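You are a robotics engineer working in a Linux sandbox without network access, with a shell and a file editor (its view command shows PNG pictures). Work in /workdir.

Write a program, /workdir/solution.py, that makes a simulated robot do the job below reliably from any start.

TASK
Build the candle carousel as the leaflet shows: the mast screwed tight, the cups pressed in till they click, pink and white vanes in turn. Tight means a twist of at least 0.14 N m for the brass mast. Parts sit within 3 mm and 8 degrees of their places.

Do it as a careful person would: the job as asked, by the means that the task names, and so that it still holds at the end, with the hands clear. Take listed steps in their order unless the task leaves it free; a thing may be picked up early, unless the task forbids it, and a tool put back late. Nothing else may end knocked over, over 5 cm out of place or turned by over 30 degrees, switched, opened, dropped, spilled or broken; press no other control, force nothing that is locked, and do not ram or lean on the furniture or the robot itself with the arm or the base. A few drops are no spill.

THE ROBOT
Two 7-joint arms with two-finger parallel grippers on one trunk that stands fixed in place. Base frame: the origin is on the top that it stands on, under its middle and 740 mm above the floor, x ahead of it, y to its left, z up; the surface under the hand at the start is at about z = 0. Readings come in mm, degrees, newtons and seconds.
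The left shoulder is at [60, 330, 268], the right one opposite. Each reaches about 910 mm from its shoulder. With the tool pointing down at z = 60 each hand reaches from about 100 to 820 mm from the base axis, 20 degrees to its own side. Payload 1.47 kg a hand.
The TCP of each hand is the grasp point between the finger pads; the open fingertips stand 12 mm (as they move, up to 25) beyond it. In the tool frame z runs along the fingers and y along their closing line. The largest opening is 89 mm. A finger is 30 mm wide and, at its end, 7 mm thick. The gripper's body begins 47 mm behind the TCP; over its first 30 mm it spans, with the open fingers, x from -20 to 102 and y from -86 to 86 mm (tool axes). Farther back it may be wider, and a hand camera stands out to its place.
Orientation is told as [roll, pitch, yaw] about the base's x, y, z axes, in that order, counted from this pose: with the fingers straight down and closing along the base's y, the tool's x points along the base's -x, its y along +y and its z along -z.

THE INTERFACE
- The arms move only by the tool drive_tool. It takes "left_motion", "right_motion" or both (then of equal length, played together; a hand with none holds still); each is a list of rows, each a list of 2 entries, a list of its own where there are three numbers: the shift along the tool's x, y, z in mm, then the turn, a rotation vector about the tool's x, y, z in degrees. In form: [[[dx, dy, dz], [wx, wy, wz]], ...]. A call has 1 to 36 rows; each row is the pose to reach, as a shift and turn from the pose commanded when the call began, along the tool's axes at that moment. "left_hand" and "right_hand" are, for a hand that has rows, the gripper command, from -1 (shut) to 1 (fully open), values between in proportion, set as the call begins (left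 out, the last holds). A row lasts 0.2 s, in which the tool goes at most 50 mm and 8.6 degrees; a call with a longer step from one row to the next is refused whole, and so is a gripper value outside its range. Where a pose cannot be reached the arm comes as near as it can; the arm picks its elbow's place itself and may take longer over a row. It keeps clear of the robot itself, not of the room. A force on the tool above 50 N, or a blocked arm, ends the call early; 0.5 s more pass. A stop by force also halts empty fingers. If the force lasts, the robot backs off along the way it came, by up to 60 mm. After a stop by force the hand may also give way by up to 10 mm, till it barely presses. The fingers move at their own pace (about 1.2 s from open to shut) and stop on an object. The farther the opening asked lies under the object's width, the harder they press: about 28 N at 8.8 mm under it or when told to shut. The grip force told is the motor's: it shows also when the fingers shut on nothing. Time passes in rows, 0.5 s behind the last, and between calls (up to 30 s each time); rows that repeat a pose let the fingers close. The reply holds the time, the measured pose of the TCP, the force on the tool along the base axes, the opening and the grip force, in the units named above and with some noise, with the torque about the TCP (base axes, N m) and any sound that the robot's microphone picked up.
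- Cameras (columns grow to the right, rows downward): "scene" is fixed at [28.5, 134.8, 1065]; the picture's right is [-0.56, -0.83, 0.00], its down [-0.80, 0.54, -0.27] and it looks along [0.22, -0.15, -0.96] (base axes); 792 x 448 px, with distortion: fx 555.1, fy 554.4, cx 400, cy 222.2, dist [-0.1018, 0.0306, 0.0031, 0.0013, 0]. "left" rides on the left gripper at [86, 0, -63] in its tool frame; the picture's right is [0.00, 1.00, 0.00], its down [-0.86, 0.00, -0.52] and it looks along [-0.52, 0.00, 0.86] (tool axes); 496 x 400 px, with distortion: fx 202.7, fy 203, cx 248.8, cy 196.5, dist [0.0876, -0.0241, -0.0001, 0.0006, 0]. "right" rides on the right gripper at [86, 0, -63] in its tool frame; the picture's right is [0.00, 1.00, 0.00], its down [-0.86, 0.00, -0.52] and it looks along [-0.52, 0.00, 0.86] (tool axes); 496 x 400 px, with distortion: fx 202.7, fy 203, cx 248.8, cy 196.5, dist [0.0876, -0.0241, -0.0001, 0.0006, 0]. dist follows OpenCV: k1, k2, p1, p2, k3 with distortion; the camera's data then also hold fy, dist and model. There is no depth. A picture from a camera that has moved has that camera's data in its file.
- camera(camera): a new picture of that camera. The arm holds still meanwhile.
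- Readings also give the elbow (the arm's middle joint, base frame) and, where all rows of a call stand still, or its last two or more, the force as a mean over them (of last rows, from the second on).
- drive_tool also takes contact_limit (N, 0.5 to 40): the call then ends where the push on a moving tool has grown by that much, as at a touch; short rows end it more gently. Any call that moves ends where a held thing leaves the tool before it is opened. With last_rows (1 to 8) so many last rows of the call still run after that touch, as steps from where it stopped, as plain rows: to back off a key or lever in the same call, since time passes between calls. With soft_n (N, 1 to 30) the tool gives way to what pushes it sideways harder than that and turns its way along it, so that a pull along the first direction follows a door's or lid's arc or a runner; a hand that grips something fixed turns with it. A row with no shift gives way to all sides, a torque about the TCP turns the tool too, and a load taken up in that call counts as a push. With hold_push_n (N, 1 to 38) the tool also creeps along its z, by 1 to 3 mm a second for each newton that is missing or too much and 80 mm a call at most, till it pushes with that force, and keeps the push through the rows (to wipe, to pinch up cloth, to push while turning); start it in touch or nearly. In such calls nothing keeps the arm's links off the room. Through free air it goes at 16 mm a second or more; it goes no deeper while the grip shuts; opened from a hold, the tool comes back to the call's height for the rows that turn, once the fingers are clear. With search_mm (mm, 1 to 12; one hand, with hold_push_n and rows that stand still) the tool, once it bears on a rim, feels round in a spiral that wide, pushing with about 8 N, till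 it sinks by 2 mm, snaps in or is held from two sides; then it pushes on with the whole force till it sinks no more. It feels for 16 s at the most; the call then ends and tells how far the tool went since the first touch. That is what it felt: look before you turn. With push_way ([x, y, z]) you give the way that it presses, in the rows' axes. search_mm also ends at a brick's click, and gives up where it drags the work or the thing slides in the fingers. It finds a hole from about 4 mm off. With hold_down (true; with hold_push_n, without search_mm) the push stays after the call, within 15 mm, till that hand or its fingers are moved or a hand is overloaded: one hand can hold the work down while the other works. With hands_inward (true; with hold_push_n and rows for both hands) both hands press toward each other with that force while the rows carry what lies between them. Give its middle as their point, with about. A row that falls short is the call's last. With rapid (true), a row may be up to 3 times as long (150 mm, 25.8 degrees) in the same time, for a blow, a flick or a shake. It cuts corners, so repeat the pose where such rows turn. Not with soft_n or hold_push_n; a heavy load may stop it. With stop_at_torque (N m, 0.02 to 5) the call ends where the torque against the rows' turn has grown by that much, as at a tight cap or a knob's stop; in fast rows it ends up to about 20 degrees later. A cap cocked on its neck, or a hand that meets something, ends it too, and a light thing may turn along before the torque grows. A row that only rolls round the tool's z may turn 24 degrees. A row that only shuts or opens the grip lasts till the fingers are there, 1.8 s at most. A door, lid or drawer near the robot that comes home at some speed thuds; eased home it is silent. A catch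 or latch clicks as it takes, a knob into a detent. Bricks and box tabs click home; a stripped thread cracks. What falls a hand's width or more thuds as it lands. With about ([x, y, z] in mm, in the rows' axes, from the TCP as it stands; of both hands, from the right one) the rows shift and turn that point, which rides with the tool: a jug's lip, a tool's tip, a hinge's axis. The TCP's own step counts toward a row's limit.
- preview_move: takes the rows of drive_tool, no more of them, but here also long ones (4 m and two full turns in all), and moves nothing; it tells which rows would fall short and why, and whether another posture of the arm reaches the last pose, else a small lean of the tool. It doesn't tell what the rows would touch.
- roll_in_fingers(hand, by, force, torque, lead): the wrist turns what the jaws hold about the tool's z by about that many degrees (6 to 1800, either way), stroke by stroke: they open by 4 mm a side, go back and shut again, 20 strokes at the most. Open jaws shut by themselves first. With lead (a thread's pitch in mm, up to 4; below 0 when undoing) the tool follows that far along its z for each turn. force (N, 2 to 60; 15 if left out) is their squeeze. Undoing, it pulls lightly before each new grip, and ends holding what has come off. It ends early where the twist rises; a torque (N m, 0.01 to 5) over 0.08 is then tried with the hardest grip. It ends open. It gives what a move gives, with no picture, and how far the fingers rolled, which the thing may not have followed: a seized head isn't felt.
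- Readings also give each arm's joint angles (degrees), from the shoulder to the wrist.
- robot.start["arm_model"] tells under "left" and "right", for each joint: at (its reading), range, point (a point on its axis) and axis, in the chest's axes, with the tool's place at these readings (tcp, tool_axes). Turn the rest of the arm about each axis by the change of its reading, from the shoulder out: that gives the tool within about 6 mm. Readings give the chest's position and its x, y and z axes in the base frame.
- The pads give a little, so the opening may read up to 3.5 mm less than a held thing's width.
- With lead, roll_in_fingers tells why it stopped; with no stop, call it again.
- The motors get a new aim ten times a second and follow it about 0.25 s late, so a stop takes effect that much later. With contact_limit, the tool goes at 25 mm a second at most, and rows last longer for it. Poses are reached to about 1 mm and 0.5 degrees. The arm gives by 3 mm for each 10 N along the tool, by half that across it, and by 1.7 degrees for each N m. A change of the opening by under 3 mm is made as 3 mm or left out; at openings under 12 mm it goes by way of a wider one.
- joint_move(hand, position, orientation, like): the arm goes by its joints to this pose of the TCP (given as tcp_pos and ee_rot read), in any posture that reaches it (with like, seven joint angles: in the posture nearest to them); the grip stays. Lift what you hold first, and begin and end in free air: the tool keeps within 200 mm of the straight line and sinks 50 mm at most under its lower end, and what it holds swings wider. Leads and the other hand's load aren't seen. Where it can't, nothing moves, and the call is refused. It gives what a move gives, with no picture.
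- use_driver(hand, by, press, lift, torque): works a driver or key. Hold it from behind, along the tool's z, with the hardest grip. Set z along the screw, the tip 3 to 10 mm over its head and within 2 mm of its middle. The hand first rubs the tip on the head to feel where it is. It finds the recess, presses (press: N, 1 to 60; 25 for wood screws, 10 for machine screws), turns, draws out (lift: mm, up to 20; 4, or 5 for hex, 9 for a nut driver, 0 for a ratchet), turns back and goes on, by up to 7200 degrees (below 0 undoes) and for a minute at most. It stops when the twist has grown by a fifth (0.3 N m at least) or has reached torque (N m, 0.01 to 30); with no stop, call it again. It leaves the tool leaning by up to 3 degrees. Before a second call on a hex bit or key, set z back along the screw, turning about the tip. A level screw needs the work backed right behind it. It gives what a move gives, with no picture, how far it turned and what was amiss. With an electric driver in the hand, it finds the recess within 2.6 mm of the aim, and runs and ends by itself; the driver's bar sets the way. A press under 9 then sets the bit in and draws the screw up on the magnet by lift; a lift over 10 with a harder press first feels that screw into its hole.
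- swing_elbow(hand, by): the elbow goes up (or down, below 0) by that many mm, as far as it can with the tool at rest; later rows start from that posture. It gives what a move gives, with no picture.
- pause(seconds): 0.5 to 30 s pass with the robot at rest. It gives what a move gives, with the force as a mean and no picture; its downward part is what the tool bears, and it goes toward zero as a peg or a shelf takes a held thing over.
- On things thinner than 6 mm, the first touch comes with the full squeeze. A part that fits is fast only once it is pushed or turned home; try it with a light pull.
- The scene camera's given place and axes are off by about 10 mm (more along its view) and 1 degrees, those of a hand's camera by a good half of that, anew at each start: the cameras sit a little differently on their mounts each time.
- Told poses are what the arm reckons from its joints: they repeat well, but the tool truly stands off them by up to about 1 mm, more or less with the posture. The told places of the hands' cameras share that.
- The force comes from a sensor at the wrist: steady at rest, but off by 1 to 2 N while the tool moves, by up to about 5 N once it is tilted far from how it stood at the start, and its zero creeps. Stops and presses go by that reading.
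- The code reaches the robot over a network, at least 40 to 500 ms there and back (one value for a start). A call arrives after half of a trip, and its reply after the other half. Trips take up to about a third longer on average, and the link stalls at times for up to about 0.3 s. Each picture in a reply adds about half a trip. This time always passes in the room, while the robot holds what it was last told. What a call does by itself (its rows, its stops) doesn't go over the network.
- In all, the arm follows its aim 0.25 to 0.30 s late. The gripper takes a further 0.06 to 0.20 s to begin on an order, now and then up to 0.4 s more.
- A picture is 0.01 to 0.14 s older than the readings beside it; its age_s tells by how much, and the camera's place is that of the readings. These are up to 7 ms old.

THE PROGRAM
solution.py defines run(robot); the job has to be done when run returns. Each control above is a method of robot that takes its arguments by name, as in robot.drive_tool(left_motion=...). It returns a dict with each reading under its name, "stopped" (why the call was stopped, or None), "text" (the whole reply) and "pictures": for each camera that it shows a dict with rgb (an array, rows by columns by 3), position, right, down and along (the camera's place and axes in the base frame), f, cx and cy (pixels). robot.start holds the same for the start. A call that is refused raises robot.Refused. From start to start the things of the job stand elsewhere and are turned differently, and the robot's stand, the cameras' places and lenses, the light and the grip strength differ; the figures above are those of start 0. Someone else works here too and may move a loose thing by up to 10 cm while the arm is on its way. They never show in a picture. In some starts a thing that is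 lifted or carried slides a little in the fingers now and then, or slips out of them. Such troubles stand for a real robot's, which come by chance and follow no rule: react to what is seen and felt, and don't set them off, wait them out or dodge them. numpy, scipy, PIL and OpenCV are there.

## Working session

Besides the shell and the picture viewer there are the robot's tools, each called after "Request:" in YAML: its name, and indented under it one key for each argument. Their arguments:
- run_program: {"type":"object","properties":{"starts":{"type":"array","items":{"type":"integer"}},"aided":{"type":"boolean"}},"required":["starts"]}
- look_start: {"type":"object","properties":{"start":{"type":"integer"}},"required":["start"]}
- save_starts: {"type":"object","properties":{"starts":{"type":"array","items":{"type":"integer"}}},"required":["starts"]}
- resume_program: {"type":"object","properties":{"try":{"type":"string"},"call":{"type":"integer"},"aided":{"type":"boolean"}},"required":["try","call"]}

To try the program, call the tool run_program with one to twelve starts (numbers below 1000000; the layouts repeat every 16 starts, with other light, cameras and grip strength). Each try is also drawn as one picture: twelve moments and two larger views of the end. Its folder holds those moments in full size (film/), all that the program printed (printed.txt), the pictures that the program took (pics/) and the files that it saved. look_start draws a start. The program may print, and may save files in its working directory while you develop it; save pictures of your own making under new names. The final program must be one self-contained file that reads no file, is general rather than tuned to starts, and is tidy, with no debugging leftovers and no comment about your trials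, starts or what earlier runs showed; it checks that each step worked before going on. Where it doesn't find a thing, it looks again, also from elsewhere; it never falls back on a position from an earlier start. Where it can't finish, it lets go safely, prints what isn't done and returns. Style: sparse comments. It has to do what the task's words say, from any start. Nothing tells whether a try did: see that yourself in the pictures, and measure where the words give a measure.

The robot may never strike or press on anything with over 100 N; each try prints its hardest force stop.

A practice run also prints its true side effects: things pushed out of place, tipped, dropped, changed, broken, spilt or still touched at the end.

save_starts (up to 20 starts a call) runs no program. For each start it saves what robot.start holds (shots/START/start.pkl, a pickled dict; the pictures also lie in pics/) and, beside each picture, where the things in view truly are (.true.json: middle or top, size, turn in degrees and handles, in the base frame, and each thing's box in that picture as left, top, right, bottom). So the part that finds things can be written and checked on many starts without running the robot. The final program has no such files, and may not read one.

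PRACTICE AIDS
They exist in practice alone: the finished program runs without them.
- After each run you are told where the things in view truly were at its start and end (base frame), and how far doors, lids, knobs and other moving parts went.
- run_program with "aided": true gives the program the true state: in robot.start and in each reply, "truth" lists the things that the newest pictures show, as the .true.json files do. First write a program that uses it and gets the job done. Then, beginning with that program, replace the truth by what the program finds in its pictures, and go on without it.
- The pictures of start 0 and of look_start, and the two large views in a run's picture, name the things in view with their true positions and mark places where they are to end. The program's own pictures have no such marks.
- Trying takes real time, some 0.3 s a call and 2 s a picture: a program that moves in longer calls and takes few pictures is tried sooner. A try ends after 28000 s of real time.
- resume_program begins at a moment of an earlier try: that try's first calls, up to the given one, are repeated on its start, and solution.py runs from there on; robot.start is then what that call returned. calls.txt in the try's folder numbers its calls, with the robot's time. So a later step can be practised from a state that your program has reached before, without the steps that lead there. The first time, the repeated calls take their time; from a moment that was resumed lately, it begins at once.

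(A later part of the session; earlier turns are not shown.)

```bash
cd /workdir; ls; wc -l src/*; cat src/00_geom.py src/10_kin.py
```

```text
ba_test.py
cal.pkl
cal.py
colstat.py
dev.py
exp.py
exp_common.py
mk.sh
mont.py
off.py
pics
rect.py
runs
shapefit.py
shots
show.py
solution.py
src
start0
t1.py
t10.py
t11.py
t12.py
t13.py
t14.py
t15.py
t16.py
t2.py
t3.py
t4.py
t5.py
t6.py
t7.py
t8.py
t9.py
tab.py
tr.sh
v
  108 src/00_geom.py
   90 src/10_kin.py
  158 src/20_shapes.py
  272 src/30_vision.py
  151 src/35_find.py
  779 total
"""Builds the candle carousel with two arms, guided by the hand cameras."""
import copy
import functools
import itertools
import math

import cv2
import numpy as np
from scipy import ndimage
from scipy.spatial import ConvexHull
from scipy.spatial.transform import Rotation

HANDS = ("left", "right")
DOWN = np.diag([-1.0, 1.0, -1.0])
EX, EY, EZ = np.eye(3)


# ---------------------------------------------------------------- geometry

def unit(v):
    v = np.asarray(v, float)
    return v / (np.linalg.norm(v, axis=-1, keepdims=True) + 1e-12)


def norm(v):
    return float(np.linalg.norm(v))


def rot(axis, degrees):
    return cv2.Rodrigues(unit(axis) * math.radians(degrees))[0]


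def rotvec(R):
    return Rotation.from_matrix(R).as_rotvec(degrees=True)


def pose(p=(0, 0, 0), R=None):
    T = np.eye(4)
    T[:3, 3] = p
    if R is not None:
        T[:3, :3] = R
    return T


def inv(T):
    return pose(-T[:3, :3].T @ T[:3, 3], T[:3, :3].T)


def apply(T, pts):
    return np.asarray(pts, float) @ T[:3, :3].T + T[:3, 3]


def nudge(x):
    """Pose from a shift (mm) and a rotation vector (degrees)."""
    return pose(x[:3], cv2.Rodrigues(np.radians(np.asarray(x[3:6], float)))[0])


def shifted(T, d):
    return pose(T[:3, 3] + np.asarray(d, float), T[:3, :3])


def apart(A, B):
    return norm(A[:3, 3] - B[:3, 3]), norm(rotvec(A[:3, :3].T @ B[:3, :3]))


def blend(A, B, s):
    w = np.radians(rotvec(A[:3, :3].T @ B[:3, :3]))
    return pose(A[:3, 3] + s * (B[:3, 3] - A[:3, 3]), A[:3, :3] @ cv2.Rodrigues(w * s)[0])


def frame(z, y):
    z = unit(z)
    y = unit(np.asarray(y, float) - np.dot(y, z) * z)
    return np.column_stack([np.cross(y, z), y, z])


def turn_onto(a, b):
    axis = np.cross(unit(a), unit(b))
    angle = math.degrees(math.atan2(norm(axis), np.dot(unit(a), unit(b))))
    if norm(axis) < 1e-9:
        axis = np.cross(a, EX if abs(unit(a)[0]) < 0.9 else EY)
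    return rot(axis, angle)


def angle_between(a, b):
    return math.degrees(math.acos(np.clip(np.dot(unit(a), unit(b)), -1, 1)))


def heading(degrees):
    return np.array([math.cos(math.radians(degrees)), math.sin(math.radians(degrees)), 0.0])


def bearing(v):
    return math.degrees(math.atan2(v[1], v[0]))


def wrap(a, period=360.0):
    return (a + period / 2) % period - period / 2


def tool_down(yaw, pitch=0.0):
    """Tool axes; a pitch above 0 swings the camera's view toward straight down."""
    return rot(EZ, yaw) @ rot(EY, pitch) @ DOWN


def tcp_of(reading, hand):
    R = Rotation.from_euler("xyz", reading[hand + "_ee_rot"], degrees=True).as_matrix()
    return pose(reading[hand + "_tcp_pos"], R @ DOWN)


# ---------------------------------------------------------------- arm kinematics

class Chain:
    """Kinematics of one arm; every method works on a batch of postures."""

    def __init__(self, start, hand):
        model = start["arm_model"][hand]
        chest = pose(start["chest position"], np.array(start["chest axes"]).T)
        self.zero = np.array(model["at"], float)
        self.low, self.high = np.array(model["range"], float).T
        self.points = apply(chest, model["point"])
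        self.axes = unit(np.array(model["axis"]) @ chest[:3, :3].T)
        self.tool = tcp_of(start, hand)
        self.shoulder = self.points[0]
        self.skew = np.array([np.cross(np.eye(3), a) for a in self.axes])

    def forward(self, q):
        """Tool poses, and the joints' places and axes."""
        turn = np.radians(np.atleast_2d(q) - self.zero)
        n = len(turn)
        R, t = np.tile(np.eye(3), (n, 1, 1)), np.zeros((n, 3))
        places, axes = np.empty((n, 7, 3)), np.empty((n, 7, 3))
        for i, (K, p) in enumerate(zip(self.skew, self.points)):
            places[:, i], axes[:, i] = R @ p + t, R @ self.axes[i]
            a = turn[:, i, None, None]
            R = R @ (np.eye(3) + np.sin(a) * K + (1 - np.cos(a)) * (K @ K))
            t = places[:, i] - R @ p
        T = np.tile(np.eye(4), (n, 1, 1))
        T[:, :3, :3], T[:, :3, 3] = R @ self.tool[:3, :3], R @ self.tool[:3, 3] + t
        return T, places, axes

    def margin(self, q):
        return np.minimum(q - self.low, self.high - q).min(-1)

    def refine(self, goals, q, steps=40, relax=1.0):
        """Damped least squares; the spare joint eases toward an upright elbow, off the limits."""
        q = np.array(q, float)
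        upright = np.array([0, 0, 1.0, 0, 0.1, 0, 0])
        for step in range(steps + 1):
            T, places, axes = self.forward(q)
            spin = Rotation.from_matrix(goals[:, :3, :3] @ T[:, :3, :3].transpose(0, 2, 1))
            error = np.hstack([(goals[:, :3, 3] - T[:, :3, 3]) / 300, spin.as_rotvec()])
            if step == steps:
                return q, np.abs(error).max(1) < 0.003
            J = np.concatenate([np.cross(axes, T[:, None, :3, 3] - places) / 300, axes], 2)
            pinv = J @ np.linalg.inv(J.transpose(0, 2, 1) @ J + 1e-3 * np.eye(6))
            move = (pinv @ error[..., None])[..., 0]
            if step < steps - 6:
                edge = np.maximum(self.low + 35 - q, 0) - np.maximum(q - self.high + 35, 0)
                wish = relax * np.radians(1.5 * edge - 0.3 * upright * q)
                move += wish - (pinv @ (J.transpose(0, 2, 1) @ wish[..., None]))[..., 0]
            move *= np.minimum(1, 0.5 / (np.abs(move).max(1, keepdims=True) + 1e-9))
            q = np.clip(q + np.degrees(move), self.low + 1, self.high - 1)

    def seeds(self, goal):
        wrist = goal[:3, 3] - 200 * goal[:3, 2]
        swing = np.clip(bearing(wrist - self.shoulder) * np.sign(self.axes[0][2]), -150, 150)
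        bends = [(0, 70)] if goal[2, 2] < -0.9 else [(0, 70), (80, 60), (-80, 60), (0, -30), (150, 40), (-150, 40)]
        return [[swing, -10, 0, 115, a, b, c] for a, b in bends for c in (-115, 0, 115)]

    def postures(self, goals):
        """For each goal, the postures that reach it, the easiest first."""
        seeds = [self.seeds(g) for g in goals]
        owner = np.repeat(np.arange(len(goals)), [len(s) for s in seeds])
        q, ok = self.refine(np.array(goals)[owner], np.concatenate(seeds))
        cost = self.strain(q)
        found = [[] for _ in goals]
        for i in np.argsort(cost):
            if ok[i] and all(np.abs(q[i] - other).max() > 20 for other in found[owner[i]]):
                found[owner[i]].append(q[i])
        return found

    def strain(self, q):
        q = np.atleast_2d(q)
        near = np.maximum(30 - np.minimum(q - self.low, self.high - q), 0) * [1, 1, 1, 0.4, 1, 1, 1]
        straight = np.maximum(50 - q[:, 3], 0) + 0.5 * np.maximum(15 - np.abs(q[:, 5]), 0)
        return (near ** 2).sum(1) / 100 + straight ** 2 / 100 + (q[:, 2] / 45) ** 2 + (q[:, 4] / 100) ** 2

    def follow(self, q, path):
        """Postures along a list of poses, or None where the arm cannot stay on it."""
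        out = []
        for T in path:
            nxt, ok = self.refine(T[None], [q], steps=8, relax=0.1)
            if not ok[0] or np.abs(nxt[0] - q).max() > 35:
                return None
            q = nxt[0]
            out.append(q)
        return np.array(out)
```

```bash
cd /workdir; cat src/20_shapes.py
```

```text
# ---------------------------------------------------------------- shapes

class Piece:
    """A convex solid of one colour."""

    def __init__(self, vertices, colour=None):
        self.vertices, self.colour = np.asarray(vertices, float), colour
        self.hull = ConvexHull(self.vertices)
        self.planes = np.unique(self.hull.equations.round(4), axis=0)
        self.low, self.high = self.vertices.min(0), self.vertices.max(0)

    def distance(self, pts):
        return (pts @ self.planes[:, :3].T + self.planes[:, 3]).max(1)

    def surface(self, spacing):
        pts = []
        for a, b, c in self.vertices[self.hull.simplices]:
            n = int(max(norm(a - b), norm(b - c), norm(c - a)) / spacing * 1.5) + 1
            u, v = np.nonzero(np.add.outer(np.arange(n + 1), np.arange(n + 1)) <= n)
            pts.append(a + np.outer(u / n, b - a) + np.outer(v / n, c - a))
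        pts = np.concatenate([self.vertices] + pts)
        return pts[np.unique(np.floor(pts / spacing), axis=0, return_index=True)[1]]


class Shape:
    """Convex pieces, and flat dark marks (holes, slots) on faces that look along +z."""

    def __init__(self, pieces, marks=(), period=360, spacing=4.0):
        self.pieces, self.marks, self.period, self.spacing = pieces, marks, period, spacing
        corners = np.concatenate([p.vertices for p in pieces])
        self.low, self.high = corners.min(0), corners.max(0)
        self.centre = (self.low + self.high) / 2
        self.radius = np.linalg.norm(corners - self.centre, axis=1).max()
        self.colours = sorted({p.colour for p in pieces if p.colour})

    def points(self):
        return np.concatenate([p.surface(self.spacing) for p in self.pieces])

    def probes(self):
        """A few evenly spread points of each colour."""
        found = {}
        for colour in self.colours:
            pts = np.concatenate([p.surface(self.radius / 14) for p in self.pieces if p.colour == colour])
            picked, gaps = [], np.linalg.norm(pts - self.centre, axis=1)
            for _ in range(48 // len(self.colours)):
                picked.append(pts[gaps.argmax()])
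                gaps = np.minimum(gaps, np.linalg.norm(pts - picked[-1], axis=1))
            found[colour] = np.array(picked)
        return found

    def distance(self, pts, reach=20.0):
        out = np.full(len(pts), reach)
        for p in self.pieces:
            near = np.flatnonzero(((pts > p.low - reach) & (pts < p.high + reach)).all(1))
            out[near] = np.minimum(out[near], p.distance(pts[near]))
        return out


def box(x, y, z, colour=None):
    return Piece(list(itertools.product(x, y, z)), colour)


def ring(r, z, at=(0, 0), sides=24):
    a = np.arange(sides) * 2 * math.pi / sides
    return np.column_stack([at[0] + r * np.cos(a), at[1] + r * np.sin(a), np.full(sides, float(z))])


def turned(profile, colour=None, at=(0, 0), sides=24):
    return Piece(np.concatenate([ring(r, z, at, sides) for r, z in profile]), colour)


def slab(length, width, height, corner, colour):
    outline = [(sx * (length / 2 - corner + corner * math.cos(a)), sy * (width / 2 - corner + corner * math.sin(a)))
               for sx in (-1, 1) for sy in (-1, 1) for a in (0, 0.52, 1.05, 1.57)]
    return Piece([(x, y, z) for x, y in outline for z in (0, height)], colour)


BASE_TOP, HOLE_RADIUS, BOSS_TOP, MAST_TOP = 22.0, 58.0, 30.0, 160.0
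CUP_SHOULDER, CUP_FLOOR, CUP_TOP = 10.5, 14.0, 26.0
HUB_BORE, HUB_FACE, SLOT_RADIUS, PEG_LENGTH = 24.0, 42.0, 30.0, 14.0
BLADE = pose([0, 0, 14.0], rot(EX, 30))
BLADE_EDGE = [(6, 3.8), (44, 16.0), (51, 15.9), (57, 15.2), (62, 12.4), (65.7, 6.0)]


def vane(colour):
    """Origin under the block, the peg toward -z and the blade toward +x."""
    blade = apply(BLADE, [(u, s * v, w) for u, v in BLADE_EDGE for s in (-1, 1) for w in (-1, 1)])
    return Shape([box((-6, 6), (-6, 6), (0, 22), colour), box((-4, 4), (-1.8, 1.8), (-PEG_LENGTH, 0), colour),
                  Piece(blade, colour)], spacing=3)


def pads():
    """The fully open fingers as the hand's own camera sees them."""
    faces = [(14.1, 44.4, 10.2), (15, 47.8, 12.3), (15, 52.3, 12.3)]
    corners = [(s * u, y, z) for x, y, tip in faces for u, z in ((x, -40), (x, tip - 2), (x - 2, tip)) for s in (-1, 1)]
    return Shape([Piece(np.array(corners) * [1, s, 1], "black") for s in (-1, 1)])


SLOT = np.array([(SLOT_RADIUS + x, y, HUB_FACE) for x, y in ((-4.8, -2.8), (4.8, -2.8), (4.8, 2.8), (-4.8, 2.8))])
TOADSTOOLS = [19 * heading(a)[:2] for a in (0, 120, 240)]
SHAPES = {
    "base": Shape([turned([(79.5, 2), (79.5, 20.3), (78, BASE_TOP)], "wood", sides=72), turned([(3, BASE_TOP), (3, 33)], sides=8)],
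                  [ring(5.35, BASE_TOP, HOLE_RADIUS * heading(a)) for a in (0, 90, 180, 270)], 90, 12),
    "mast": Shape([turned([(12, 0), (12, BOSS_TOP)], "brass"), turned([(4, BOSS_TOP), (4, 128)], "brass", sides=16),
                   turned([(3.5, 128), (3, MAST_TOP - 4), (0.5, MAST_TOP)], sides=12)], period=0),
    "deck": Shape([turned([(28.7, 0), (28.7, 12)], "green", sides=48)]
                  + [turned([(2.5, 12), (7.5, 24), (6.5, 29), (3, 32)], None, at, 8) for at in TOADSTOOLS], period=120),
    "cup": Shape([turned([(4.7, 0), (4.7, CUP_SHOULDER)], "brass", sides=16),
                  turned([(8, CUP_SHOULDER), (14.6, 11.5), (14.6, 12.5)], "brass", sides=32),
                  turned([(9.7, 12.5), (9.7, CUP_TOP)], "gilt")], [ring(7.95, CUP_TOP)], 0, 3),
    "candle": Shape([turned([(6.5, 0), (6.5, 65), (2, 73)], "red"), turned([(1, 73), (1, 81)], sides=4)], period=0),
    "hub": Shape([turned([(39.8, 25.5), (39.8, HUB_FACE)], "wood", sides=60), turned([(8, 0), (8, 25.5)], "brass"),
                  turned([(8, HUB_FACE), (8, 61), (6.5, 65), (3, 67.5)], "wood")],
                 [SLOT @ rot(EZ, a).T for a in range(0, 360, 60)], 60, 5),
    "pink vane": vane("pink"),
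    "white vane": vane("white"),
    "candle tray": Shape([slab(255.4, 183, 12, 8, "walnut")], period=180, spacing=20),
    "vane tray": Shape([slab(271.3, 211.4, 12, 8, "walnut"), turned([(14, 12), (14, 30)], "wood", (-85.5, -3.3), 12)]
                       + [box((-13.7, 122), (y - 8.5, y + 8.5), (12, 28), "wood") for y in (90.3, -16.4)], spacing=20),
    "pads": pads(),
}


def finger_swing(gap):
    return math.asin((gap / 2 - 8.9) / 55)


def finger_tip(gap):
    """How far the fingertips stand beyond the TCP."""
    return 55 * math.cos(finger_swing(gap)) - 30


@functools.lru_cache(maxsize=None)
def fingers(gap):
    inner, tip, swing = gap / 2, finger_tip(gap), finger_swing(gap)
    bulge = [(35 + r * math.sin(swing + a), -91 + r * math.cos(swing + a)) for r, a in ((61, 0.25), (55, 0.52), (28, 0.9))]
    pieces, links = [], []
    for s in (-1, 1):
        pieces += [box((-15.3, 15.3), (s * inner, s * (inner + 7.7)), (tip - 41, tip)),
                   box((-8.5, 8.5), (s * (inner + 7.7), s * (inner + 14)), (tip - 41, tip - 8))]
        root = [(inner + 1, tip - 41), (inner + 15, tip - 39), (12, -76), (35, -85)]
        links += [Piece([(x, s * y, z) for y, z in root for x in (-15, 15)]),
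                  Piece([(x, s * y, z) for y, z in root[1:] + bulge for x in (-7, 7)])]
    return Shape(pieces, spacing=3.5), Shape(links, spacing=9)


def hand_body(camera):
    """Palm, wrist and camera in the tool frame; camera is that camera's pose there."""
    sections = ((22, 50, -46), (31, 52, -80), (38, 47, -145))
    palm = [(a * x * u, b * y * v, z) for x, y, z in sections for u, v in ((1, 0.5), (0.7, 1)) for a in (-1, 1) for b in (-1, 1)]
    eye = apply(camera, list(itertools.product((-15, 15), (-15, 15), (-32, 2))))
    strut = [p + d for p in (apply(camera, [0, 0, -18]), np.array([34.0, 0, -119])) for d in itertools.product((-6, 6), repeat=3)]
    return Shape([Piece(palm), turned([(39, -145), (39, -200)], sides=12), box((-57, -28), (-17, 17), (-116, -78)),
                  box((-11, 11), (-56, 56), (-173, -150)), Piece(eye), Piece(strut)], spacing=9)
```

```bash
cd /workdir; cat src/30_vision.py src/35_find.py
```

```text
# ---------------------------------------------------------------- seeing

def ramp(x, start, end):
    return np.clip((x - start) / (end - start), 0, 1)


def band(x, low, high, soft):
    return np.minimum(ramp(x, low - soft, low + soft), ramp(x, high + soft, high - soft))


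def colour_score(name, a, b, light):
    """0..1 from log(R/G), log(B/G) and log(G), all taken against the green mat."""
    grain = b + 1.7 * (a - 0.4) - 0.2 * (light + 0.3)
    terms = {
        "mat": lambda: (band(0.83 * a + 0.55 * b, -0.13, 0.085, 0.03), band(0.83 * b - 0.55 * a, -0.08, 0.08, 0.03)),
        "white": lambda: (band(0.83 * a + 0.55 * b, 0.095, 0.32, 0.03), band(0.83 * b - 0.55 * a, -0.085, 0.08, 0.03),
                          ramp(light, -0.85, -0.6)),
        "pink": lambda: (band(a, 0.36, 1.1, 0.08), ramp(b - 0.12 * a, 0.06, 0.14), ramp(light, -1.5, -1.2)),
        "red": lambda: (ramp(a, 0.7, 0.95), band(b, -0.35, 0.22, 0.06)),
        "brass": lambda: (band(a, 0.17, 1.0, 0.06), ramp(b, -0.42, -0.62)),
        "gilt": lambda: (band(a, 0.17, 1.0, 0.06), ramp(b, -0.1, -0.22)),
        "wood": lambda: (band(a, 0.23, 0.75, 0.06), ramp(grain, -0.06, -0.14), band(b, -0.58, -0.05, 0.04)),
        "walnut": lambda: (band(a, 0.29, 0.68, 0.06), ramp(grain, -0.15, -0.07), ramp(b, 0.15, 0.07), ramp(light, 0.25, 0.1)),
        "green": lambda: (ramp(a, -0.08, -0.17), ramp(b, -0.06, -0.15)),
        "black": lambda: (ramp(light, -0.55, -0.8), band(a, 0.0, 0.33, 0.04), band(b, -0.04, 0.35, 0.04)),
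    }
    return functools.reduce(np.minimum, terms[name]()).astype(np.float32)


def sample(image, uv):
    uv = np.asarray(uv, np.float32)
    return cv2.remap(image, uv[..., 0], uv[..., 1], cv2.INTER_LINEAR, borderMode=cv2.BORDER_REPLICATE)


class Eye:
    """What is learnt about one camera: its mounting error and its colour cast."""

    def __init__(self):
        self.fix = np.eye(4)
        self.cast = np.array([-0.2, -0.18, 4.9])


class View:
    def __init__(self, picture, eye, tool=None, gap=None):
        axes = np.column_stack([picture["right"], picture["down"], picture["along"]])
        self.told = pose(picture["position"], Rotation.from_matrix(axes).as_matrix())
        self.eye, self.tool, self.gap = eye, tool, gap
        self.rgb = np.asarray(picture["rgb"], np.uint8)
        self.size = np.array(self.rgb.shape[1::-1])
        self.focal = np.array([picture["f"], picture.get("fy", picture["f"])], float)
        self.middle = np.array([picture["cx"], picture["cy"]], float)
        self.dist = np.array(picture.get("dist", np.zeros(5)), float)
        self.scores, self.weight = {}, 1.0
        tones = self.tones()[::3, ::3].reshape(-1, 3)
        cast = eye.cast
        for width in (0.11, 0.07, 0.05):
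            mat = (np.abs(tones[:, :2] - cast[:2]) < width).all(1) & (tones[:, 2] > 4)
            if mat.mean() < 0.08:
                break
            cast = np.median(tones[mat], axis=0)
        self.cast = eye.cast = cast
        self.blind = self.own_hand()

    @property
    def camera(self):
        return self.told @ self.eye.fix

    def tones(self):
        log = np.log(cv2.GaussianBlur(self.rgb.astype(np.float32), (0, 0), 0.7) + 4)
        log[..., 0] -= log[..., 1]
        log[..., 2] -= log[..., 1]
        return log[..., [0, 2, 1]]

    def score(self, name):
        """The colour's score for each pixel, 0 to 255."""
        if name not in self.scores:
            a, b, light = np.moveaxis(self.tones() - self.cast.astype(np.float32), 2, 0)
            self.scores[name] = (255 * colour_score(name, a, b, light)).astype(np.uint8)
        return self.scores[name]

    def own_hand(self):
        blind = np.zeros(self.rgb.shape[:2], np.uint8)
        if self.tool is not None:
            pads, links = fingers(round(self.gap))
            zone = cv2.dilate(self.draw(pads.pieces + links.pieces, self.tool), np.ones((31, 31), np.uint8))
            dark = cv2.morphologyEx((self.score("black") > 110).astype(np.uint8), cv2.MORPH_OPEN, np.ones((3, 3), np.uint8))
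            blind = cv2.morphologyEx(dark & zone, cv2.MORPH_CLOSE, np.ones((5, 5), np.uint8))
            blind |= cv2.erode(self.draw(links.pieces, self.tool), np.ones((21, 21), np.uint8))
            blind |= self.draw([box((-19, 30), (-52, 52), (-60, -44))], self.tool)
        return cv2.dilate(blind, np.ones((3, 3), np.uint8))

    def pixels(self, flat):
        k1, k2, p1, p2, k3 = self.dist
        x, y = np.clip(flat[..., 0], -5, 5), np.clip(flat[..., 1], -5, 5)
        r = np.minimum(x * x + y * y, 2.6)
        grow = 1 + r * (k1 + r * (k2 + r * k3))
        bent = [x * grow + 2 * p1 * x * y + p2 * (r + 2 * x * x), y * grow + p1 * (r + 2 * y * y) + 2 * p2 * x * y]
        return np.stack(bent, -1) * self.focal + self.middle

    def flatten(self, pts):
        local = apply(inv(self.camera), pts)
        return local[..., :2] / np.maximum(local[..., 2:], 1), local[..., 2]

    def project(self, pts):
        return self.pixels(self.flatten(pts)[0])

    def shows(self, uv, border=3):
        inside = ((uv > border) & (uv < self.size - 1 - border)).all(-1)
        col, row = np.moveaxis(np.clip(uv + 0.5, 0, self.size - 1).astype(int), -1, 0)
        return inside & (self.blind[row, col] == 0)

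    def on_plane(self, uv, z):
        K = np.array([[self.focal[0], 0, self.middle[0]], [0, self.focal[1], self.middle[1]], [0, 0, 1]])
        flat = cv2.undistortPoints(np.asarray(uv, float).reshape(-1, 1, 2), K, self.dist)[:, 0]
        rays = np.column_stack([flat, np.ones(len(flat))]) @ self.camera[:3, :3].T
        origin = self.camera[:3, 3]
        return origin + rays * ((z - origin[2]) / np.minimum(rays[:, 2:], -0.05))

    def draw(self, pieces, T):
        mask = np.zeros(self.rgb.shape[:2], np.uint8)
        steps = np.linspace(0, 1, 6)[:, None, None]
        for piece in pieces:
            flat, depth = self.flatten(apply(T, piece.vertices))
            if depth.max() > 5:
                hull = cv2.convexHull(flat.astype(np.float32))[:, 0]
                edge = (hull + steps * (np.roll(hull, -1, 0) - hull)).transpose(1, 0, 2).reshape(-1, 2)
                cv2.fillPoly(mask, [np.round(self.pixels(edge) * 8).astype(np.int32)], 1, shift=3)
        return mask


def outline(view, shape, T):
    """Points of the shape's silhouette and marks, with outward picture normals and colours."""
    loops = []
    facing = np.dot(T[:3, 2], unit(view.camera[:3, 3] - T[:3, 3])) > 0.45
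    for vertices, colour in [(p.vertices, p.colour) for p in shape.pieces] + [(m, "mark") for m in shape.marks if facing]:
        flat, depth = view.flatten(apply(T, vertices))
        if depth.min() > 10:
            order = cv2.convexHull(flat.astype(np.float32), returnPoints=False)[:, 0]
            corners = flat[order] * view.focal[0]
            sides = np.roll(corners, -1, 0) - corners
            loops.append((vertices[order], depth[order], corners, sides, unit(sides[:, ::-1] * [1, -1]), colour))
    found = [(np.zeros((0, 3)), np.zeros((0, 2)), np.zeros(0, "U8"))]
    for loop in loops:
        vertices, depth, corners, sides, normals, colour = loop
        if colour is None:
            continue
        run = np.concatenate([[0], np.cumsum(np.linalg.norm(sides, axis=1))])
        at = np.arange(0.9, run[-1], max(2.0, run[-1] / 260))
        i = np.searchsorted(run, at) - 1
        j, s = (i + 1) % len(corners), (at - run[i]) / (run[i + 1] - run[i])
        spots = corners[i] + s[:, None] * sides[i] + 1.2 * normals[i]
        free = np.ones(len(at), bool)
        for other in loops:
            if other is not loop and other[5] != "mark":
                above = other[0][:, 2].min() >= vertices[:, 2].max() - 0.01
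                if above or colour != "mark":
                    free &= (spots @ other[4].T - (other[2] * other[4]).sum(1)).max(1) > 0
        s = s * depth[i] / (s * depth[i] + (1 - s) * depth[j])
        pts = vertices[i] + s[:, None] * (vertices[j] - vertices[i])
        found.append((pts[free], normals[i][free], np.full(free.sum(), colour, "U8")))
    return [np.concatenate(part) for part in zip(*found)]


def find_edges(view, shape, T, reach):
    """Model points, normals and the pixels where their edges are seen, and how many were looked for."""
    pts, normals, colours = outline(view, shape, T)
    uv = view.project(apply(T, pts))
    seen = view.shows(uv - 2 * normals) & view.shows(uv + 2.5 * normals)
    pts, normals, colours, uv = pts[seen], normals[seen], colours[seen], uv[seen]
    if not len(pts):
        return pts, normals, uv, 0
    steps = np.arange(-reach - 2, reach + 2.1, 0.5)
    lines = uv[:, None] + steps[:, None] * normals[:, None]
    rgb = sample(view.rgb, lines).astype(np.float32)
    inside = np.zeros(lines.shape[:2], np.float32)
    for colour in set(colours):
        rows = colours == colour
        if colour == "mark":
            inside[rows] = -2.2 * np.log(rgb[rows, :, 0] + 10)
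        else:
            inside[rows] = sample(view.score(colour), lines[rows]) / 255
    drop = (inside[:, 1:-7] + inside[:, 2:-6] - inside[:, 6:-2] - inside[:, 7:-1]) / 2
    change = np.linalg.norm(rgb[:, 3:-5] - rgb[:, 5:-3], axis=2)
    merit = np.minimum(drop, 1) * np.sqrt(change + 2) * (1 - 0.4 * (steps[4:-4] / reach) ** 2)
    best, rows = merit.argmax(1), np.arange(len(pts))
    window = rgb[rows[:, None], best[:, None] + np.arange(9)]
    axis = window[:, :2].mean(1) - window[:, -2:].mean(1)
    slope = np.maximum(((window[:, :-1] - window[:, 1:]) * axis[:, None]).sum(2), 0) ** 2
    offset = steps[4:-4][best] + slope @ np.arange(-1.75, 2, 0.5) / (slope.sum(1) + 1e-6)
    hit = uv + offset[:, None] * normals
    good = (drop[rows, best] > 0.35) & view.shows(hit + 2 * normals)
    return pts[good], normals[good], hit[good], len(pts)


def pad_edges(view, reach):
    """The edges of the hand's own open fingers."""
    bare = copy.copy(view)
    bare.blind = np.zeros_like(view.blind)
    pts, normals, hit, count = find_edges(bare, SHAPES["pads"], view.tool, reach)
    free = pts[:, 2] > np.where(pts[:, 0] > 0, -2, -19)
    return pts[free], normals[free], hit[free], count


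class Thing:
    def __init__(self, kind, T):
        self.kind, self.shape, self.T = kind, SHAPES[kind], T
        self.quality, self.placed = 0.0, False

    @property
    def centre(self):
        return apply(self.T, self.shape.centre)

    @property
    def upright(self):
        return self.T[2, 2] > 0.97


FREE = (30, 30, 30, 25, 25, 25)
STANDING = (30, 30, 0.02, 0.02, 0.02, 25)


def fit(things, views, loose=FREE, axes=np.eye(3), reaches=(7, 4, 2.5, 2), eyes=()):
    """Moves the things, and the mounts of these eyes, till their outlines lie on the edges seen.

    loose tells how far each may move along and about the given axes (mm and degrees).
    """
    count = 6 * (len(things) + len(eyes))
    stiffness = np.concatenate([np.resize(loose, 6 * len(things)), np.tile([6, 6, 12, 0.7, 0.7, 0.7], len(eyes))]) ** -2.0
    moved = np.zeros(count)
    for reach in reaches:
        edges = [(k, v, find_edges(v, t.shape, t.T, reach)) for k, t in enumerate(things) for v in views]
        edges += [(None, v, pad_edges(v, reach)) for v in views if v.eye in eyes and v.gap > 88]
        for _ in range(3):
            H, g = np.diag(stiffness), stiffness * moved
            for k, view, (pts, normals, hit, _) in edges:
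                if not len(pts):
                    continue
                world, camera = apply(view.tool if k is None else things[k].T, pts), view.camera
                flat, depth = view.flatten(world)
                miss = ((view.pixels(flat) - hit) * normals).sum(1)
                pull = np.column_stack([normals, -(normals * flat).sum(1)]) * (view.focal[0] / depth)[:, None]
                J = np.zeros((len(pts), count))
                if k is not None:
                    outer = pull @ camera[:3, :3].T
                    J[:, 6 * k:6 * k + 6] = np.hstack([outer @ axes, np.radians(np.cross(world - things[k].centre, outer)) @ axes])
                if view.eye in eyes:
                    e = 6 * (len(things) + eyes.index(view.eye))
                    J[:, e:e + 6] = -np.hstack([pull, np.radians(np.cross(apply(inv(camera), world), pull))])
                weight = view.weight / (1 + (miss / (0.25 * reach)) ** 2)
                H += J.T @ (J * weight[:, None])
                g += J.T @ (miss * weight)
            step = -np.linalg.solve(H, g)
            moved += step
            for k, thing in enumerate(things):
                d = step[6 * k:6 * k + 6]
                thing.T = pose(thing.centre) @ nudge(np.concatenate([axes @ d[:3], axes @ d[3:]])) @ pose(-thing.centre) @ thing.T
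            for k, eye in enumerate(eyes, len(things)):
                eye.fix = eye.fix @ nudge(step[6 * k:6 * k + 6])
    for thing in things:
        thing.quality = support(thing, views)


def support(thing, views, slack=1.0):
    """The share of the outline that lies on an edge of the right colour."""
    hits, total = 0.0, 12.0
    for view in views:
        pts, normals, hit, count = find_edges(view, thing.shape, thing.T, 2.5)
        miss = ((view.project(apply(thing.T, pts)) - hit) * normals).sum(1)
        hits, total = hits + np.exp(-0.5 * (miss / slack) ** 2).sum(), total + count
    return hits / total


# ---------------------------------------------------------------- finding things

FLAT = ("base", "candle tray", "vane tray")
VANES = ("pink vane", "white vane")
COUNTS = {"base": 1, "vane tray": 1, "candle tray": 1, "hub": 1, "mast": 1, "deck": 1, "cup": 4, "candle": 4,
          "pink vane": 3, "white vane": 3}
AREA_X, AREA_Y, CELL = (-40, 760), (-680, 940), 4.0
GRID = np.stack(np.meshgrid(np.arange(*AREA_X, CELL), np.arange(*AREA_Y, CELL), [0.0], indexing="ij"), -1)[:, :, 0]


def disc(radius):
    size = 2 * int(radius / CELL) + 1
    return cv2.getStructuringElement(cv2.MORPH_ELLIPSE, (size, size))


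def best_views(views, point, count=5):
    def remoteness(view):
        ray = view.camera[:3, 3] - point
        return norm(ray) + norm(ray[:2])
    return sorted((v for v in views if v.shows(v.project(point), 12)), key=remoteness)[:count]


def overhead(views, colour, z):
    """For each cell of the table, how well the views agree on this colour at height z."""
    pts = GRID + z * EZ
    total, weight = np.zeros(GRID.shape[:2]), np.zeros(GRID.shape[:2])
    for view in views:
        uv = view.project(pts)
        w = view.shows(uv) * ramp(unit(view.camera[:3, 3] - pts)[..., 2], 0.5, 0.75)
        total += w * sample(view.score(colour), uv) / 255
        weight += w
    return (total / np.maximum(weight, 1.3)).astype(np.float32)


def candidates(kind, views):
    """Places where a thing of this kind may lie, the likeliest first."""
    shape = SHAPES[kind]
    colour = max(shape.pieces, key=lambda p: p.hull.volume * (p.colour in shape.colours and p.colour != "gilt")).colour
    levels, blur = {"base": ((20,), 35), "hub": ((20, 45), 18), "deck": ((10, 24), 12), "candle": ((7, 20, 40), 3),
                    "mast": ((12, 35), 5)}.get(kind, ((10,), 50) if kind in FLAT else ((8, 18, 30, 42), 5))
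    maps = []
    for z in levels:
        seen = overhead(views, colour, z)
        if colour == "white":
            seen -= cv2.morphologyEx(cv2.morphologyEx(seen, cv2.MORPH_CLOSE, disc(8)), cv2.MORPH_OPEN, disc(22))
        maps.append(cv2.GaussianBlur(seen, (0, 0), blur / CELL))
    best, level = np.max(maps, 0), np.argmax(maps, 0)
    peaks = np.argwhere((best >= cv2.dilate(best, disc(max(18, 1.5 * blur)))) & (best > 0.22))
    peaks = sorted(map(tuple, peaks), key=lambda ij: -best[ij])
    return [GRID[ij] + levels[level[ij]] * EZ for ij in peaks]


def colour_field(views, colour, grid, others):
    """How far each grid point lies outside this colour, in mm, as a mean over the views."""
    total, weight = np.zeros(grid.shape[:3], np.float32), np.zeros(grid.shape[:3], np.float32)
    for view in views:
        taken = np.zeros_like(view.blind)
        for other in others:
            taken |= view.draw(other.shape.pieces, other.T)
        gaps = cv2.distanceTransform(((view.score(colour) < 110) | (taken > 0)).astype(np.uint8), cv2.DIST_L2, 3)
        gaps[taken > 0] = np.minimum(gaps[taken > 0], 3)
        flat, depth = view.flatten(grid.reshape(len(grid), -1, 3))
        uv = view.pixels(flat)
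        shown = view.shows(uv).reshape(weight.shape)
        total += shown * np.minimum(sample(gaps, uv) * depth / view.focal[0], 40).reshape(weight.shape)
        weight += shown
    return (total + 1.0) / (weight + 0.1)


def seek(kind, views, near, others=(), standing=None):
    """The best pose of such a thing near that place, from many starting guesses."""
    shape, rng = SHAPES[kind], np.random.default_rng(1)
    standing = kind in FLAT if standing is None else standing
    turns = Rotation.from_euler("z", np.linspace(0, shape.period or 1, 48, endpoint=False)[:, None], degrees=True).as_matrix()
    if not standing:
        turns = np.concatenate([turns, Rotation.random(700 if kind in VANES else 200, random_state=1).as_matrix()])
    places = near + rng.normal(size=(len(turns), 3)) * shape.radius * 0.2 * [1, 1, 0.3]
    if standing:
        places[:, 2] = shape.centre[2]
    cell = shape.radius / 26 + 0.6
    half = np.array([1.6, 1.6, 0.2 if standing else 1.15]) * shape.radius + 12
    corner = near - half * [1, 1, 0] + EZ * (max(near[2] - half[2], -4) - near[2])
    axes = [np.arange(a, b, cell, dtype=np.float32) for a, b in zip(corner, near + half + EZ * shape.centre[2])]
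    grid = np.stack(np.meshgrid(*axes, indexing="ij"), -1)
    others = [t for t in others if t.kind not in FLAT and norm(t.centre - near) < 160 or t.kind == "base" and kind == "hub"]
    fields = [colour_field(views, c, grid, others) for c in shape.colours]
    table = np.stack([np.stack([f] + list(np.gradient(f, cell)), -1) for f in fields])
    pts = np.concatenate([shape.probes[c] for c in shape.colours]) - shape.centre
    which = np.repeat(np.arange(len(fields)), len(pts) // len(fields))
    damping = np.diag([0.6, 0.6, 1e6, 1e6, 1e6, 0.3] if standing else [0.6, 0.6, 0.6, 0.3, 0.3, 0.3])
    for step in range(15):
        arms = pts @ turns.transpose(0, 2, 1)
        index = np.clip(np.round((arms + places[:, None] - corner) / cell).astype(int), 0, np.array(grid.shape[:3]) - 1)
        found = table[which, index[..., 0], index[..., 1], index[..., 2]]
        sunk = np.maximum(-1 - arms[..., 2] - places[:, None, 2], 0)
        miss, slope = found[..., 0] + sunk, found[..., 1:] - (sunk > 0)[..., None] * EZ
        cost = np.log1p(miss / cell).mean(1)
        J = np.concatenate([slope, np.cross(arms, slope) / shape.radius], 2)
        weighted = (J / (1 + miss[..., None] / (3 * cell))).transpose(0, 2, 1)
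        move = -np.linalg.solve(weighted @ J + damping, weighted @ miss[..., None])[..., 0]
        if step < 14:
            places = places + move[:, :3]
            turns = Rotation.from_rotvec(move[:, 3:] / shape.radius).as_matrix() @ turns
    tries = []
    for i in np.argsort(cost)[:120]:
        T = pose(places[i], turns[i]) @ pose(-shape.centre)
        if len(tries) < (10 if kind in VANES else 4) and not any(same_pose(shape, T, t.T) for t in tries):
            tries.append(Thing(kind, T))
    loose = STANDING if standing else FREE
    for thing in tries:
        fit([thing], views, loose, reaches=(12, 8, 5, 3) if standing else (6, 3))
    tries.sort(key=lambda t: -t.quality)
    for thing in tries[:3]:
        settle(thing, views)
    if standing:
        return min((t for t in tries if t.quality > 0.85 * tries[0].quality), key=lambda t: misfit(t, views))
    return max(tries, key=lambda t: t.quality)


def same_pose(shape, A, B):
    if shape.period == 360:
        shift, turn = apart(A @ pose(shape.centre), B @ pose(shape.centre))
    else:
        shift, turn = norm(apply(A, shape.centre) - apply(B, shape.centre)), angle_between(A[:3, 2], B[:3, 2])
        if shape.marks and shape.period:
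            turn += 2 * abs(wrap(bearing(A[:3, 0]) - bearing(B[:3, 0]), shape.period))
    return shift < 0.25 * shape.radius and turn < 24


def misfit(thing, views):
    """The share of the thing's surface points that do not show their colour."""
    wrong = []
    for view in views:
        for colour, pts in thing.shape.probes.items():
            uv = view.project(apply(thing.T, pts))
            wrong.append(sample(cv2.dilate(view.score(colour), np.ones((5, 5))), uv[None])[0][view.shows(uv)] < 110)
    return np.concatenate(wrong + [[True]]).mean()


def settle(thing, views):
    """A last fit; a round thing that nearly stands is taken to stand."""
    if thing.kind in FLAT:
        return fit([thing], views, STANDING, reaches=(4, 3, 2))
    fit([thing], views, reaches=(4, 2.5, 2))
    if thing.kind not in VANES and thing.T[2, 2] > 0.98:
        stood = Thing(thing.kind, pose(thing.centre, rot(EZ, bearing(thing.T[:3, 0]))) @ pose(-thing.shape.centre))
        fit([stood], views, (30, 30, 30, 0.02, 0.02, 25), reaches=(3, 2))
        if stood.quality > 0.9 * thing.quality:
            thing.T, thing.quality = stood.T, stood.quality
```

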